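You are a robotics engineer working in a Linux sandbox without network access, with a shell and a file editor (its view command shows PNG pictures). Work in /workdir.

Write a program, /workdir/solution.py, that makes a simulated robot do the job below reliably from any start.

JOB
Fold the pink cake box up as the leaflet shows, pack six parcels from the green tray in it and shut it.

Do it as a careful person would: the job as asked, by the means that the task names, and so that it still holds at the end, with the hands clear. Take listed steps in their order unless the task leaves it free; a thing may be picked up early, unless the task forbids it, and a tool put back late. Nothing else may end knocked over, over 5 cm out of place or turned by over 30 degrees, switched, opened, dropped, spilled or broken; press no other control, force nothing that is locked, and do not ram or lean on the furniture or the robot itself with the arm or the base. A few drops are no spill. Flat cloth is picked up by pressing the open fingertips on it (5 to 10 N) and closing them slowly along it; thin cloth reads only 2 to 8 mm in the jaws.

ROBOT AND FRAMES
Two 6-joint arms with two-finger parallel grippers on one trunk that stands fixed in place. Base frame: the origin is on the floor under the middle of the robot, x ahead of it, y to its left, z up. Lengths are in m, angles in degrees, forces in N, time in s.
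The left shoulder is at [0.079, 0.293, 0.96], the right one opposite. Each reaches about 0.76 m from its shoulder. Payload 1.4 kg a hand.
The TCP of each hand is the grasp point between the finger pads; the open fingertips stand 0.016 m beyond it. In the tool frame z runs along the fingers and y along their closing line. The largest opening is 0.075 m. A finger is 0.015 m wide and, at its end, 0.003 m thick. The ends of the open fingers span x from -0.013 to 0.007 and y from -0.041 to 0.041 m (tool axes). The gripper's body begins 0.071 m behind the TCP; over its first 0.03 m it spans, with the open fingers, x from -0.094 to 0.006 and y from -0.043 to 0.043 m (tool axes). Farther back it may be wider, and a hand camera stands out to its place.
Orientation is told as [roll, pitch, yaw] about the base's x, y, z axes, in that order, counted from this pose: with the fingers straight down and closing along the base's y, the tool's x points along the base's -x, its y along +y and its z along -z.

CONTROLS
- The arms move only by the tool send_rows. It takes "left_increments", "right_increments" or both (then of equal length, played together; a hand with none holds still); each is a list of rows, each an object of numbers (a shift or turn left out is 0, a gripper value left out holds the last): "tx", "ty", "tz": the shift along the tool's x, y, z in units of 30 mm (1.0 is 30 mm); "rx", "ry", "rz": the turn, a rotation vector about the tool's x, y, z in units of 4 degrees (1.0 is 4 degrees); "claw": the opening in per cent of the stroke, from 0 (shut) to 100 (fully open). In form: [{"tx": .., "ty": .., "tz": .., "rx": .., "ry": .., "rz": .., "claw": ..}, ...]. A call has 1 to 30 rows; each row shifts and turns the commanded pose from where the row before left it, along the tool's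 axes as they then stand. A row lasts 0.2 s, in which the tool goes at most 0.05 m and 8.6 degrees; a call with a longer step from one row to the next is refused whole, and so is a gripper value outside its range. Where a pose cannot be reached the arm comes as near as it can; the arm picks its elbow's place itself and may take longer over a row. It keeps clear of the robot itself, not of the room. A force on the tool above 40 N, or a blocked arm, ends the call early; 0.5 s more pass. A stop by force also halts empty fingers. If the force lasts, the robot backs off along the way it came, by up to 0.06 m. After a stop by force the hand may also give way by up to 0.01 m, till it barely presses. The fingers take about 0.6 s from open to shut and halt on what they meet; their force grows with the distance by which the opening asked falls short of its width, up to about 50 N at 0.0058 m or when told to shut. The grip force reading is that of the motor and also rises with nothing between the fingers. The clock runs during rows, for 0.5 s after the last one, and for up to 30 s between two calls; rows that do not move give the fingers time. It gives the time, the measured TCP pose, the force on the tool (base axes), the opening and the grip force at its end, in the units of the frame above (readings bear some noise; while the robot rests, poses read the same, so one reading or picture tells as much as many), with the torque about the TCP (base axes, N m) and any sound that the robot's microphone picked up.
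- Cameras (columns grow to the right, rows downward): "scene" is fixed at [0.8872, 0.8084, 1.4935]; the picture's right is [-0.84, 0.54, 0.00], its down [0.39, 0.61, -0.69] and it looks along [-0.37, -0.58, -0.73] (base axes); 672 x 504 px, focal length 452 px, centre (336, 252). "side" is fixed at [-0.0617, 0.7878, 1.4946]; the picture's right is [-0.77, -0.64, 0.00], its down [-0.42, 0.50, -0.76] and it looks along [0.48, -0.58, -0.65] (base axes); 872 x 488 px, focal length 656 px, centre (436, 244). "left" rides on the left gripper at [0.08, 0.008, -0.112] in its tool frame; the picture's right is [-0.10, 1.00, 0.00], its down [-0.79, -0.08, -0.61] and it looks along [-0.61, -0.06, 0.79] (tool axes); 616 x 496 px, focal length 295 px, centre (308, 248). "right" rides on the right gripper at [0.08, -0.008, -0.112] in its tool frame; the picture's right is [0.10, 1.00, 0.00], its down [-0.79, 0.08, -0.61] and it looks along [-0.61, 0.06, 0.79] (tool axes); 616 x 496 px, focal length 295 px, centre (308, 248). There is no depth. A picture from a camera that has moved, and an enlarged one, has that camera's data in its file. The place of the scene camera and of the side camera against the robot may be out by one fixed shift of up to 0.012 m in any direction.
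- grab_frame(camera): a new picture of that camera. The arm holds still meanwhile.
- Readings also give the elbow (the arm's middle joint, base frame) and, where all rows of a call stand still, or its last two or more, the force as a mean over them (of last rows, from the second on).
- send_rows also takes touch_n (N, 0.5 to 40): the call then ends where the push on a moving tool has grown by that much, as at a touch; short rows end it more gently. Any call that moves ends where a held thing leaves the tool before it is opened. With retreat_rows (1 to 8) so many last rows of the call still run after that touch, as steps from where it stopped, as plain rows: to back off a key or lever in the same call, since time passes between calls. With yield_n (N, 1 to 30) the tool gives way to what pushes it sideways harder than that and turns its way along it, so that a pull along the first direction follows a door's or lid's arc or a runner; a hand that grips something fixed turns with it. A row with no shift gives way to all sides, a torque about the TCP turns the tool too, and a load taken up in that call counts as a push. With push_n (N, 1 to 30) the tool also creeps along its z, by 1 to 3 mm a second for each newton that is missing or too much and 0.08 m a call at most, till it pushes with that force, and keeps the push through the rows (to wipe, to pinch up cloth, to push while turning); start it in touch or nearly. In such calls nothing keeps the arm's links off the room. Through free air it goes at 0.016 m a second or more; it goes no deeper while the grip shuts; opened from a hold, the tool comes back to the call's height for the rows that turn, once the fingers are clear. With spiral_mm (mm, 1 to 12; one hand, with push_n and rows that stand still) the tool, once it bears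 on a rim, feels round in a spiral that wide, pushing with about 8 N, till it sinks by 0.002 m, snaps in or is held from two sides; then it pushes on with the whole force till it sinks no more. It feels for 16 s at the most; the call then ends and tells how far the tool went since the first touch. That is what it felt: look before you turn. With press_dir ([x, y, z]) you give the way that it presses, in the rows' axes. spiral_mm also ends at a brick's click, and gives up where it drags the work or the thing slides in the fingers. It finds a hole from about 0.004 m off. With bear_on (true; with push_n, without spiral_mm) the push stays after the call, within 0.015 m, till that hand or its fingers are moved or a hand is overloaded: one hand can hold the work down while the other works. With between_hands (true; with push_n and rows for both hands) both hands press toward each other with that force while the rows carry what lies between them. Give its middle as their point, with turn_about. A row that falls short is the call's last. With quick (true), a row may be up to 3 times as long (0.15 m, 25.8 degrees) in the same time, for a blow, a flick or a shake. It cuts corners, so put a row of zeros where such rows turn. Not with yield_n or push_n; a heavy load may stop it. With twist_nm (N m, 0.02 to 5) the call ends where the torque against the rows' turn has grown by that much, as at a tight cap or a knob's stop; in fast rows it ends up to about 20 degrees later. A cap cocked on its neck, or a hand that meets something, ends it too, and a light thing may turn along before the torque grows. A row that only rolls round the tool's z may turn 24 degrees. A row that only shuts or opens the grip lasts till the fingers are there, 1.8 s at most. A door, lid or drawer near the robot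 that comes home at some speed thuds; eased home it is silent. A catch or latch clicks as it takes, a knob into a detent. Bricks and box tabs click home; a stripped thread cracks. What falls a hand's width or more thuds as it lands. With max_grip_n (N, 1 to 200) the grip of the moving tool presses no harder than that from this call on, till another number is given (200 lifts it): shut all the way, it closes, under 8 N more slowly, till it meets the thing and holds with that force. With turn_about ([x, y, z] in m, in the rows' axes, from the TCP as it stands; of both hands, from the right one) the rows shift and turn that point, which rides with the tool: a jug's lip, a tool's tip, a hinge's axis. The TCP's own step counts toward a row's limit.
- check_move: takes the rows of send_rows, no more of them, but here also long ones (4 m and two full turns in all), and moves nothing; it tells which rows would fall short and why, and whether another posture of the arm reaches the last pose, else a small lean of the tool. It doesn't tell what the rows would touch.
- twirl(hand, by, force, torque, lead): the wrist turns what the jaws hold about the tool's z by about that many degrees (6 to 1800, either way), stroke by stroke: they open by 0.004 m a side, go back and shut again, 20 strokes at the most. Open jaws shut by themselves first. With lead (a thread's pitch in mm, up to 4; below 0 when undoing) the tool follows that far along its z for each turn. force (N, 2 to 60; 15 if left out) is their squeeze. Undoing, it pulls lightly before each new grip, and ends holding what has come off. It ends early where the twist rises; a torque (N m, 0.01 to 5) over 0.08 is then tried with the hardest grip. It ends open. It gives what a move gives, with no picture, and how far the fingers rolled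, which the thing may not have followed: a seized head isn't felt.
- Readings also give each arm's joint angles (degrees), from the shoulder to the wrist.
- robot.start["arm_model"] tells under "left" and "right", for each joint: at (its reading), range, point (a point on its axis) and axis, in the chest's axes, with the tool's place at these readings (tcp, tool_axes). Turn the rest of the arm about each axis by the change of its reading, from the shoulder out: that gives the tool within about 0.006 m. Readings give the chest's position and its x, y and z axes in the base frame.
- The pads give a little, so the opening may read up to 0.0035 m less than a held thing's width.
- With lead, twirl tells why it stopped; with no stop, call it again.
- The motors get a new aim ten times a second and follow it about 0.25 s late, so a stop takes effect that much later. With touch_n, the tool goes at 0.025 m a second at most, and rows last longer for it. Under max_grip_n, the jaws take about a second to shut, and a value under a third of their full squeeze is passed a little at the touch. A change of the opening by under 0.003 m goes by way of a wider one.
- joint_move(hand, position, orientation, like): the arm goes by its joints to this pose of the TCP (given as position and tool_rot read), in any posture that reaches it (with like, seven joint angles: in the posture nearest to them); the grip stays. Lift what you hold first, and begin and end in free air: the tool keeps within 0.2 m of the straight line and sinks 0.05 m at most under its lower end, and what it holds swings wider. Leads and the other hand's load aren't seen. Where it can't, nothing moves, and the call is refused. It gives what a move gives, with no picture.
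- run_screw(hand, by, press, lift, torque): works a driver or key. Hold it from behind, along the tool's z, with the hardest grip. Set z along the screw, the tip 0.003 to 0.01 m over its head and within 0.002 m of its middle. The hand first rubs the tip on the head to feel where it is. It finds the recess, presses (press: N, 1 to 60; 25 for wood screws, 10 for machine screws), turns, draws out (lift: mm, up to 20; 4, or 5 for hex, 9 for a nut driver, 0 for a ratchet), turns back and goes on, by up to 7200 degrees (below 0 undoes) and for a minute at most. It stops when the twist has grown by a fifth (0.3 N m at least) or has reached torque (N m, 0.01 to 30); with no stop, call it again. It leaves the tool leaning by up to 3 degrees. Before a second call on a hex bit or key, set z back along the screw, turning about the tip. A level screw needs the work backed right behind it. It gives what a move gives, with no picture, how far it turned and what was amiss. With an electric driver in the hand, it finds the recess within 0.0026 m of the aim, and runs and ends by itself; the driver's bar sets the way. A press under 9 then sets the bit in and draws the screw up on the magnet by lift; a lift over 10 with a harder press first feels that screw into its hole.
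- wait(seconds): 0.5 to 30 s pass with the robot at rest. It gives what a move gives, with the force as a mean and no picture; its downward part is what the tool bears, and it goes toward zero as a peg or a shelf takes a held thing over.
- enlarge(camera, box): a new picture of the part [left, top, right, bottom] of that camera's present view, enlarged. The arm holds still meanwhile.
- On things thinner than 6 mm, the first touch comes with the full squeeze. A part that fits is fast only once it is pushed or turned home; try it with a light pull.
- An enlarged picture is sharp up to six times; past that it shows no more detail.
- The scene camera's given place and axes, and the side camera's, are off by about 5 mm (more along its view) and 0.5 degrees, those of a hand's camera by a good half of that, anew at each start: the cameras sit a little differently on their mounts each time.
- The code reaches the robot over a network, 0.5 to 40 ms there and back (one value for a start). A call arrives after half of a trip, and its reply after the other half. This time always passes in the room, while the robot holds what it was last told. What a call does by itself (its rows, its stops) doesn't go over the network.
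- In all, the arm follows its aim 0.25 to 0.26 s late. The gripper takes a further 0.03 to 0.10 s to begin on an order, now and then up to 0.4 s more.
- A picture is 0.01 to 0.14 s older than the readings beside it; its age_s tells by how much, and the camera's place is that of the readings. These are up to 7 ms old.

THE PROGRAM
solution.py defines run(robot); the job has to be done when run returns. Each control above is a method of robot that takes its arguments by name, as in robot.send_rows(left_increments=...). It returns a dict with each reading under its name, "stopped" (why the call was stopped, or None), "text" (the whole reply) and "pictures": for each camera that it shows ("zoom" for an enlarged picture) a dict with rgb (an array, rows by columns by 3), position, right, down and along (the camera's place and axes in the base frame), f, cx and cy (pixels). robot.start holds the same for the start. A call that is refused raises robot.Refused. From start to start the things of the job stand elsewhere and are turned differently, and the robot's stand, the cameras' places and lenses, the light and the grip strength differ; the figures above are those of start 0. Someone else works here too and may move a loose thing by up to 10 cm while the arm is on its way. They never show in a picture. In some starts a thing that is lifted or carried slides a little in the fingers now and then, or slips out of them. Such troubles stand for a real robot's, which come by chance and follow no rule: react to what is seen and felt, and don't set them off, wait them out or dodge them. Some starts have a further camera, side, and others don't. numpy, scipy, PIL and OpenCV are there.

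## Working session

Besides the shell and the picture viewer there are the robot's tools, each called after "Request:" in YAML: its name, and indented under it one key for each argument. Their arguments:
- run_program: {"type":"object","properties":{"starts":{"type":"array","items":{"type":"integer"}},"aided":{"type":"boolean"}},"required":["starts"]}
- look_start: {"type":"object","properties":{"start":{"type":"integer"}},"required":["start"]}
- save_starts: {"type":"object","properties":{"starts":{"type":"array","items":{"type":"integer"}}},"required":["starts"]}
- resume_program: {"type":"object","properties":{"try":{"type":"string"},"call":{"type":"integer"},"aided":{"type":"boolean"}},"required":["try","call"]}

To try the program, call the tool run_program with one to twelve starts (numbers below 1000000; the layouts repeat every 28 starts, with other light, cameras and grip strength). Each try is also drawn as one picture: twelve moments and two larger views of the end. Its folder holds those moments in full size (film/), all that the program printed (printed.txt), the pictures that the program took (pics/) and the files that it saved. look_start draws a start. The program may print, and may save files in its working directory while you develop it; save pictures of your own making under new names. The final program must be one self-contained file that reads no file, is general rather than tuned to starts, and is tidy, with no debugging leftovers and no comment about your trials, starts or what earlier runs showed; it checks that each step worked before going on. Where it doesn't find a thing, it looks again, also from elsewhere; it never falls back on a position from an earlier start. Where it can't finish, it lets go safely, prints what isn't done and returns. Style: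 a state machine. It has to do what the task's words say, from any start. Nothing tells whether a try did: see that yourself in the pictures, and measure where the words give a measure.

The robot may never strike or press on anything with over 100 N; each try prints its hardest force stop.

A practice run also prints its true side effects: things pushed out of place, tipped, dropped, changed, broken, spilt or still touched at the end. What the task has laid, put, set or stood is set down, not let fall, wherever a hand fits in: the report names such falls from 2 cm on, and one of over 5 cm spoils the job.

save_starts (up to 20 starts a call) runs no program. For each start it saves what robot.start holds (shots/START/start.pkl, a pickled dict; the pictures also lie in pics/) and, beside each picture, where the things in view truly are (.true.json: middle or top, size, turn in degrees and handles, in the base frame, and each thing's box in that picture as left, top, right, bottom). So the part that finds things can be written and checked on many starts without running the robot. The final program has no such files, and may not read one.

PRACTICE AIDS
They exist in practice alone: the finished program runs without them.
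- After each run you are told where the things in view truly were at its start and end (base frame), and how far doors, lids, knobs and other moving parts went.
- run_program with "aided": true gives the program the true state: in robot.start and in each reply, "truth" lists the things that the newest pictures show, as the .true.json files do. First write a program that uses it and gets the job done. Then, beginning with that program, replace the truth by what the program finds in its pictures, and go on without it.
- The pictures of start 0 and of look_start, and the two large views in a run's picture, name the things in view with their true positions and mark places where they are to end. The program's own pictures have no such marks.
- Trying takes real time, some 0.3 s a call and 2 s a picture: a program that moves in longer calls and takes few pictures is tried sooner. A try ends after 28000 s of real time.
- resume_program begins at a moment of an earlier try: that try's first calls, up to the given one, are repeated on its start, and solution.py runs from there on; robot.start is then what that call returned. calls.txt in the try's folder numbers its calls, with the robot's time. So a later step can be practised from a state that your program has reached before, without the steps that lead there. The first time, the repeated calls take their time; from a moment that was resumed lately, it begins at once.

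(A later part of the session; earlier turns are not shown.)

```bash
cd /workdir && ls -la . src dev && wc -l src/* dev/*.py
```

```text
.:
total 264
drwxr-xr-x  8 agent agent   4096 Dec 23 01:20 .
drwxr-xr-x 22 root  root    4096 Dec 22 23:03 ..
-rw-r--r--  1 agent agent     35 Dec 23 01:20 .gitignore
-rwxr-xr-x  1 agent agent     91 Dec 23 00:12 b
-rwxr-xr-x  1 agent agent    574 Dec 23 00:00 build.py
drwxr-xr-x  2 agent agent   4096 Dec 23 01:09 dev
-rwxr-xr-x  1 agent agent    222 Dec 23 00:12 p
drwxr-xr-x  2 agent agent   4096 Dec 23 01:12 pics
-rw-r--r--  1 agent agent    665 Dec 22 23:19 rect.py
drwxr-xr-x 28 agent agent   4096 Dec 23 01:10 runs
-rw-r--r--  1 agent agent    524 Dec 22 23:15 sheet.py
drwxr-xr-x 30 agent agent   4096 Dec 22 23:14 shots
-rw-r--r--  1 agent agent 204144 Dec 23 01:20 solution.py
drwxr-xr-x  2 agent agent   4096 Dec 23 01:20 src
drwxr-xr-x  3 agent agent   4096 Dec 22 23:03 start0

dev:
total 104
drwxr-xr-x 2 agent agent 4096 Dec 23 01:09 .
drwxr-xr-x 8 agent agent 4096 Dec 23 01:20 ..
-rw-r--r-- 1 agent agent 1462 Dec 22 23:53 a1.py
-rw-r--r-- 1 agent agent 2345 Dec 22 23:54 a2.py
-rw-r--r-- 1 agent agent 1179 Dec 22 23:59 a3.py
-rw-r--r-- 1 agent agent  707 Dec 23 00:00 a4.py
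-rw-r--r-- 1 agent agent 1159 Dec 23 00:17 a5.py
-rw-r--r-- 1 agent agent 1811 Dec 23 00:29 a6.py
-rw-r--r-- 1 agent agent 3569 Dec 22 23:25 base.py
-rw-r--r-- 1 agent agent 2741 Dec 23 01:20 common.py
-rw-r--r-- 1 agent agent 4094 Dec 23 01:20 dev.py
-rw-r--r-- 1 agent agent 1142 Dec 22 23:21 e1.py
-rw-r--r-- 1 agent agent 1485 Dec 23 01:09 e10.py
-rw-r--r-- 1 agent agent 1830 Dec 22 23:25 e2.py
-rw-r--r-- 1 agent agent 1050 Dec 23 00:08 e3.py
-rw-r--r-- 1 agent agent  697 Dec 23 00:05 e4.py
-rw-r--r-- 1 agent agent 1682 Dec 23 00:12 e5.py
-rw-r--r-- 1 agent agent 2717 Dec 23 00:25 e6.py
-rw-r--r-- 1 agent agent  994 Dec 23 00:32 e7.py
-rw-r--r-- 1 agent agent  915 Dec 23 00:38 e8.py
-rw-r--r-- 1 agent agent  262 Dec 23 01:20 e9.py
-rw-r--r-- 1 agent agent 2597 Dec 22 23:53 fit0.py
-rw-r--r-- 1 agent agent  757 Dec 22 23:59 lib.py
-rw-r--r-- 1 agent agent 3896 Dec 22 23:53 model.py
-rw-r--r-- 1 agent agent  526 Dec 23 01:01 tr.py
-rw-r--r-- 1 agent agent 3003 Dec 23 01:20 x.py

src:
total 68
drwxr-xr-x 2 agent agent  4096 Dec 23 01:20 .
drwxr-xr-x 8 agent agent  4096 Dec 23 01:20 ..
-rw-r--r-- 1 agent agent  1449 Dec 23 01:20 1_basics.py
-rw-r--r-- 1 agent agent  4127 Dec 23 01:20 2_box.py
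-rw-r--r-- 1 agent agent  9851 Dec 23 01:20 3_arm.py
-rw-r--r-- 1 agent agent 19097 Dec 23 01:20 4_sight.py
-rw-r--r-- 1 agent agent  6756 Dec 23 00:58 5_motion.py
-rw-r--r-- 1 agent agent  7888 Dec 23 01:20 7_folds.py
   57 src/1_basics.py
   91 src/2_box.py
  181 src/3_arm.py
  352 src/4_sight.py
  144 src/5_motion.py
  153 src/7_folds.py
   25 dev/a1.py
   35 dev/a2.py
   19 dev/a3.py
   10 dev/a4.py
   19 dev/a5.py
   33 dev/a6.py
   74 dev/base.py
   35 dev/common.py
   63 dev/dev.py
   19 dev/e1.py
   20 dev/e10.py
   31 dev/e2.py
   18 dev/e3.py
   10 dev/e4.py
   26 dev/e5.py
   39 dev/e6.py
   15 dev/e7.py
   14 dev/e8.py
    6 dev/e9.py
   42 dev/fit0.py
   13 dev/lib.py
   82 dev/model.py
    6 dev/tr.py
   41 dev/x.py
 1673 total
```

```bash
cd /workdir && for f in src/0* src/1* src/2* src/3*; do echo "=== $f"; cat $f; done
```

```text
=== src/0*
=== src/1_basics.py
"""Fold the pink cake box, pack the six parcels and shut it."""
from itertools import product

import cv2
import numpy as np
from scipy.spatial.transform import Rotation

TABLE = 0.72
UP = np.array([0., 0., 1.])
FINGERS_DOWN = np.diag([-1., 1., -1.])


class Trouble(Exception):
    """A step did not turn out as it should."""


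def unit(v):
    v = np.asarray(v, float)
    return v / np.linalg.norm(v)


def turn(vector):
    """Rotation matrix of a rotation vector."""
    return cv2.Rodrigues(np.asarray(vector, float))[0]


def turn_vector(matrix):
    return Rotation.from_matrix(matrix).as_rotvec()


def about(axis, degrees):
    return turn(unit(axis) * np.radians(degrees))


def nearest_rotation(matrix):
    u, _, v = np.linalg.svd(matrix)
    return u @ v


def cross(a, b):
    return a[..., [1, 2, 0]] * b[..., [2, 0, 1]] - a[..., [2, 0, 1]] * b[..., [1, 2, 0]]


def spun(vectors, axis, angles):
    """Vectors turned about a unit axis, each by its own angle."""
    cos, sin = np.cos(angles)[..., None], np.sin(angles)[..., None]
    return vectors * cos + cross(axis, vectors) * sin + axis * (vectors * axis).sum(-1, keepdims=True) * (1 - cos)


def angle_about(axis, start, end):
    """The turn about a unit axis that takes one vector toward another."""
    return np.arctan2((cross(start, end) * axis).sum(-1), (start * end).sum(-1) - (start @ axis) * (end @ axis))


def mm(*values):
    return np.array(values, float) / 1000

=== src/2_box.py

# ---------------------------------------------------------------- the box
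CARD = 0.003


def _mirror(outline):
    return [(-x, y) for x, y in outline[::-1]]


def _both(half):
    return half + _mirror(half)


def _panels():
    """name -> (parent, a point of the hinge, outward direction, outline); flat, in mm."""
    side = [(94.55, -83.2), (143.6, -83.2), (143.6, 83.2), (94.55, 83.2)]
    front_ear = [(97.5, -142), (131.7, -142), (141.7, -122.5), (141.7, -83.2), (97.5, -83.2)]
    back_ear = [(97.5, 83.2), (141.7, 83.2), (141.7, 119.7), (132, 139), (97.5, 139)]
    wing = [(90, 142), (99.5, 144.6), (107, 150), (114.8, 158.7), (123, 172), (131, 187),
            (131, 275), (90, 290.5)]
    panels = {
        'floor': (None, (0, 0), (0, 1), _both([(94.55, -86.6), (94.55, 86.6)])),
        'front': ('floor', (0, -86.6), (0, -1), _both([(96, -135.7), (96, -91), (94.55, -86.6)])),
        'rim': ('front', (0, -135.7), (0, -1), _both([(92, -142.3), (92, -135.7)])),
        'inner': ('rim', (0, -142.3), (0, -1),
                  _both([(34.6, -188), (36, -191), (68, -191), (69.3, -188), (89.2, -188), (91.7, -142.3)])),
        'back': ('floor', (0, 86.6), (0, 1), _both([(94.5, 86.6), (94.5, 136)])),
        'lid': ('back', (0, 136), (0, 1), _both([(90.3, 136), (90.3, 298)])),
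        'tuck': ('lid', (0, 298), (0, 1), _both([(85.3, 298), (74, 338)])),
    }
    for name, sign, flip in (('far', 1, list), ('near', -1, _mirror)):
        panels[name] = ('floor', (sign * 94.55, 0), (sign, 0), flip(side))
        panels[name + ' front ear'] = (name, (0, -83.2), (0, -1), flip(front_ear))
        panels[name + ' back ear'] = (name, (0, 83.2), (0, 1), flip(back_ear))
        panels[name + ' wing'] = ('lid', (sign * 90, 0), (sign, 0), flip(wing))
    return {name: (parent, np.array([*hinge, 0]) / 1000, np.array([*out, 0.]), np.array(outline) / 1000)
            for name, (parent, hinge, out, outline) in panels.items()}


PANELS = _panels()
SLOTS = [np.array(o) / 1000 for s in ([(33.8, -81.8), (33.8, -77.1), (70.3, -77.1), (70.3, -81.8)],)
         for o in (s, _mirror(s))]


def carried_by(hinges):
    """The panels that move when these creases are folded."""
    moved = set(hinges)
    for name, (parent, *_) in PANELS.items():
        if parent in moved:
            moved.add(name)
    return moved


def inside(outline, points):
    """Which of the points lie within the polygon."""
    x, y = points[:, 0, None], points[:, 1, None]
    (x0, y0), (x1, y1) = outline.T, np.roll(outline, -1, 0).T
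    crosses = ((y0 > y) != (y1 > y)) & (x < x0 + (y - y0) * (x1 - x0) / (y1 - y0 + 1e-12))
    return crosses.sum(1) % 2 == 1


def _edge_samples(spacing=0.004):
    """Points along the cut edges: their panel, place and outward normal in the flat blank."""
    owner, place, normal = [], [], []
    for index, (name, (_, _, _, outline)) in enumerate(PANELS.items()):
        for loop in [outline] + (SLOTS if name == 'floor' else []):
            for a, b in zip(loop, np.roll(loop, -1, 0)):
                count = int(np.linalg.norm(b - a) / spacing)
                out = unit([(b - a)[1], (a - b)[0]])
                for t in (np.arange(count) + 0.5) / max(count, 1):
                    point = a + t * (b - a)
                    beyond = (point + 0.0008 * out)[None]
                    if loop is not outline or not any(inside(p[3], beyond)[0] for p in PANELS.values()):
                        owner.append(index), place.append([*point, 0]), normal.append([*out, 0])
    return np.array(owner), np.array(place), np.array(normal)


EDGE_OWNER, EDGE_PLACE, EDGE_NORMAL = _edge_samples()


def panel_frames(angles):
    """Turn and shift of each panel from the flat blank to the box's frame."""
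    frames = {}
    for name, (parent, hinge, out, _) in PANELS.items():
        if parent is None:
            frames[name] = np.eye(3), np.zeros(3)
            continue
        turn, shift = frames[parent]
        fold = turn @ cv2.Rodrigues(np.array([out[1], -out[0], 0]) * np.radians(angles.get(name, 0.)))[0]
        frames[name] = fold, turn @ hinge + shift - fold @ hinge
    return frames
=== src/3_arm.py


# ---------------------------------------------------------------- the arms
FINGERTIP = 0.016
STROKE = 0.075
TRUNK = 0.15
JOINTS = [0, 1, 3, 4, 5, 6]
# The errors of an arm: a small turn and shift ahead of each joint, each joint's sag per N m,
# and the turn and shift of the camera on its mount.
ARM_ERRORS = 48
SAG, MOUNT = slice(36, 42), slice(42, 48)
USUAL_SAG = np.radians([0, 0.03, 0.05, 0.5, 0.6, 0])
MOTOR_GIVE = np.radians([0.17, 0.17, 0.14, 3.0, 3.0, 4.5])


def finger_points(side, opening):
    """Corners of a finger in the tool's frame."""
    profile = mm((6, 16, 3), (-7, 16, 3), (6, -14, 8), (-33, -14, 7), (6, -53, 24), (-65, -40, 14),
                 (-94, -48, 22), (-94, -66, 22), (6, -66, 24))
    return np.array([(x, side * (opening / 2 + y), z) for x, z, thick in profile for y in (0, thick)])


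def block_points(low, high):
    return mm(*[(x, y, z) for x in (low[0], high[0]) for y in (low[1], high[1]) for z in (low[2], high[2])])


PALM = block_points((-96, -45, -85), (7, 45, -63))
WRIST = block_points((-92, -30, -190), (-14, 30, -85))
STALK = block_points((-20, -20, -134), (100, 20, -98))


def _outline_points(sections, spacing):
    """Points round a body that is given by its cross-sections: z, least and most x, least and most y."""
    sections, points = np.array(sections, float), []
    for z in np.linspace(sections[0, 0], sections[-1, 0], int(np.ptp(sections[:, 0]) / spacing) + 2):
        x0, x1, y0, y1 = (np.interp(z, sections[:, 0], column) for column in sections.T[1:])
        xs, ys = (np.linspace(a, b, int((b - a) / spacing) + 2) for a, b in ((x0, x1), (y0, y1)))
        points += [(x, y, z) for x in xs for y in ys if x in (x0, x1) or y in (y0, y1) or z == sections[-1, 0]]
    return np.array(points) / 1000


FINGER_SKIN = _outline_points([(-66, -94, 6, 0, 24), (-48, -94, 6, 0, 20), (-40, -65, 6, 0, 17), (-26, -45, 6, 0, 12),
                               (-6, -26, 6, 0, 7), (16, -7, 6, 0, 3)], 9)
BODY_SKIN = np.vstack([_outline_points([(-100, -96, 7, -45, 45), (-64, -96, 7, -45, 45)], 12),
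                       _outline_points([(-225, -90, 0, -40, 40), (-100, -90, -5, -35, 35)], 18),
                       _outline_points([(-134, 0, 100, -22, 22), (-96, 0, 100, -22, 22)], 12)])


def hand_skin(opening):
    """Points all over the hand, and the gap that each should keep from other things."""
    finger = FINGER_SKIN + [0, opening / 2, 0]
    points = np.vstack([finger, finger * [1, -1, 1], BODY_SKIN])
    return points, np.clip(0.12 * (FINGERTIP - points[:, 2]) - 0.001, -0.003, 0.01)


class Arm:
    """Kinematics of one arm, as its motors read it and as it truly stands."""

    def __init__(self, name, start, errors):
        model, chest = start['arm_model'][name], np.round(start['chest position'], 3)
        self.name, self.errors = name, errors
        self.home = np.radians(model['at'])[JOINTS]
        self.limits = np.radians(model['range'])[JOINTS]
        self.points = np.array(model['point'])[JOINTS] + chest
        self.axes = np.array([unit(a) for a in np.array(model['axis'])[JOINTS]])
        self.tcp = np.array(model['tcp']) + chest
        self.tool = nearest_rotation(np.array(model['tool_axes']).T)
        self.read(start)
        self.command = self.reading

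    def error_spread(self):
        spread = np.zeros(ARM_ERRORS)
        for i, axis in enumerate(self.axes):
            spread[6 * i:6 * i + 6] = [np.radians(0.3)] * 3 + [0.0008] * 3
        spread[:6] = [np.radians(1.0)] * 3 + [0.003] * 3
        spread[SAG] = np.radians([1e-3, 0.05, 0.15, 0.3, 0.3, 0.1])
        spread[MOUNT] = [np.radians(0.35)] * 3 + [0.004] * 3
        cover = np.diag(spread ** 2)
        for i, axis in enumerate(self.axes):
            cover[6 * i:6 * i + 3, 6 * i:6 * i + 3] += np.outer(axis, axis) * np.radians(1.2 if i < 2 else 2.2) ** 2
        return cover

    def read(self, reply):
        name = self.name
        self.joints = np.radians(reply[name + '_joint angles'])[JOINTS]
        self.reading = (np.array(reply[name + '_position']),
                        Rotation.from_euler('xyz', reply[name + '_tool_rot'], degrees=True).as_matrix() @ FINGERS_DOWN)
        self.opening = reply[name + '_grip_width']
        self.force = np.array(reply.get(name + '_mean force', reply[name + '_ft_force']))

    def chain(self, joints, errors=None):
        """TCP, tool axes, and for each joint its point, its axis and the axes of the link ahead of it."""
        links, points = np.zeros((6, 3, 3)), np.zeros((6, 3))
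        axes, shift = np.eye(3), np.zeros(3)
        for i in range(6):
            links[i], points[i] = axes, axes @ self.points[i] + shift
            if errors is not None:
                points[i] += axes @ errors[6 * i + 3:6 * i + 6]
                axes = axes @ turn(errors[6 * i:6 * i + 3])
            axes = axes @ turn(self.axes[i] * (joints[i] - self.home[i]))
            shift = points[i] - axes @ self.points[i]
        return axes @ self.tcp + shift, axes @ self.tool, points, np.einsum('ijk,ik->ij', links, self.axes), links

    def weight_torques(self, joints):
        tcp, tool, points, axes, _ = self.chain(joints)
        centres = np.array([points[0], (points[1] + points[2]) / 2, (points[2] + points[3]) / 2,
                            points[4], points[5], tcp + tool @ mm(-40, 0, -100)])
        weights = 9.81 * np.array([0, 1.5, 1.0, 0.45, 0.4, 0.7])
        levers = np.array([weights[i:] @ (centres[i:] - points[i]) for i in range(6)])
        return (cross(levers, -UP) * axes).sum(1)

    def true_chain(self, joints):
        return self.chain(joints + (USUAL_SAG + self.errors[SAG]) * self.weight_torques(joints), self.errors)

    def corrected(self, place, axes):
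        """Where a frame on the hand truly is that the motors read at this place."""
        (read_tcp, read_tool), (tcp, tool) = self.chain(self.joints)[:2], self.true_chain(self.joints)[:2]
        change = tool @ read_tool.T
        return tcp + change @ (place - read_tcp), change @ axes

    @property
    def pose(self):
        return self.corrected(*self.reading)

    def reach(self, tcps, tools):
        """Rough joint readings for many poses at once, and the degrees that are left to the nearest limit."""
        (base, shoulder, elbow, wrist, side, roll), (swing, pitch, _, _, yaw, twist) = self.points, self.axes
        crossing = side + yaw * ((roll - side) @ yaw)
        hubs = tcps + tools @ ((crossing - self.tcp) @ self.tool)
        turns = np.zeros(hubs.shape[:-1] + (6,))
        turns[..., 0] = angle_about(swing, crossing - base, hubs - base)
        centres = base + spun(hubs - base, swing, -turns[..., 0])
        ahead, across = (spun(tools @ (v @ self.tool), swing, -turns[..., 0]) for v in (twist, yaw))
        turns[..., 4] = (np.arcsin(np.clip(ahead @ pitch, -1, 1)) - np.arcsin(twist @ pitch)) * np.sign(cross(yaw, twist) @ pitch)
        bend = angle_about(pitch, spun(twist, yaw, turns[..., 4]), ahead)
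        turns[..., 5] = angle_about(twist, yaw, spun(spun(across, pitch, -bend), yaw, -turns[..., 4]))
        span = centres - spun(crossing - wrist, pitch, bend) - shoulder
        upper, lower = elbow - shoulder, wrist - elbow
        cosine = ((span ** 2).sum(-1) - upper @ upper - lower @ lower) / (2 * np.linalg.norm(upper) * np.linalg.norm(lower))
        turns[..., 2] = np.arccos(np.clip(cosine, -1, 1)) - angle_about(pitch, upper, lower)
        turns[..., 1] = angle_about(pitch, upper + spun(lower, pitch, turns[..., 2]), span)
        turns[..., 3] = bend - turns[..., 1] - turns[..., 2]
        offsets = (self.errors[:36].reshape(6, 6)[:, :3] * self.axes).sum(1)
        joints = (self.home + turns - offsets + np.pi) % (2 * np.pi) - np.pi
        room = np.degrees(np.minimum(joints - self.limits[:, 0], self.limits[:, 1] - joints)) - [0, 0, 20, 0, 0, 0]
        return joints, np.minimum(room.min(-1), (hubs[..., 0] - TRUNK) * 500)

    def solve(self, tcp, tool, seed=None, margin=2.):
        """Joint readings that bring the hand truly to this pose, or None."""
        low, high = self.limits[:, 0] + np.radians(margin), self.limits[:, 1] - np.radians(margin)
        if seed is None:
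            seed = self.reach(tcp, tool)[0]
        joints, last = np.clip(seed, low, high), np.inf
        for _ in range(40):
            place, axes, points, joint_axes, _ = self.true_chain(joints)
            miss = np.r_[tcp - place, 0.2 * turn_vector(tool @ axes.T)]
            size = np.linalg.norm(miss)
            if size < 1e-4:
                return joints
            if abs(last - size) < 2e-5:
                break
            slopes = np.vstack([cross(joint_axes, place - points).T, 0.2 * joint_axes.T])
            step = slopes.T @ np.linalg.solve(slopes @ slopes.T + 5e-5 * np.eye(6), miss)
            joints, last = np.clip(joints + step * min(1, 0.4 / np.abs(step).max()), low, high), size
        return None

    def pushing(self, joints, force, point):
        """Joint aims with which the soft arm, standing at these angles, pushes so at a point of the tool."""
        tcp, tool, points, axes, _ = self.true_chain(joints)
        return joints + (MOTOR_GIVE + USUAL_SAG) * (cross(axes, tcp + tool @ point - points) @ force)

    def hand_parts(self, opening=None):
        opening = self.opening if opening is None else opening
        return [finger_points(1, opening), finger_points(-1, opening), PALM, WRIST, STALK]

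    def bodies(self):
        """The arm as convex point clouds in the room, the hand's parts first."""
        tcp, tool, points = self.true_chain(self.joints)[:3]
        ball = np.vstack([np.eye(3), -np.eye(3), block_points((-600,) * 3, (600,) * 3)])
        links = [np.vstack([points[i] + 0.05 * ball, points[i + 1] + 0.05 * ball]) for i in range(1, 5)]
        return [tcp + part @ tool.T for part in self.hand_parts()] + linkscat: 'src/0*': No such file or directory
```

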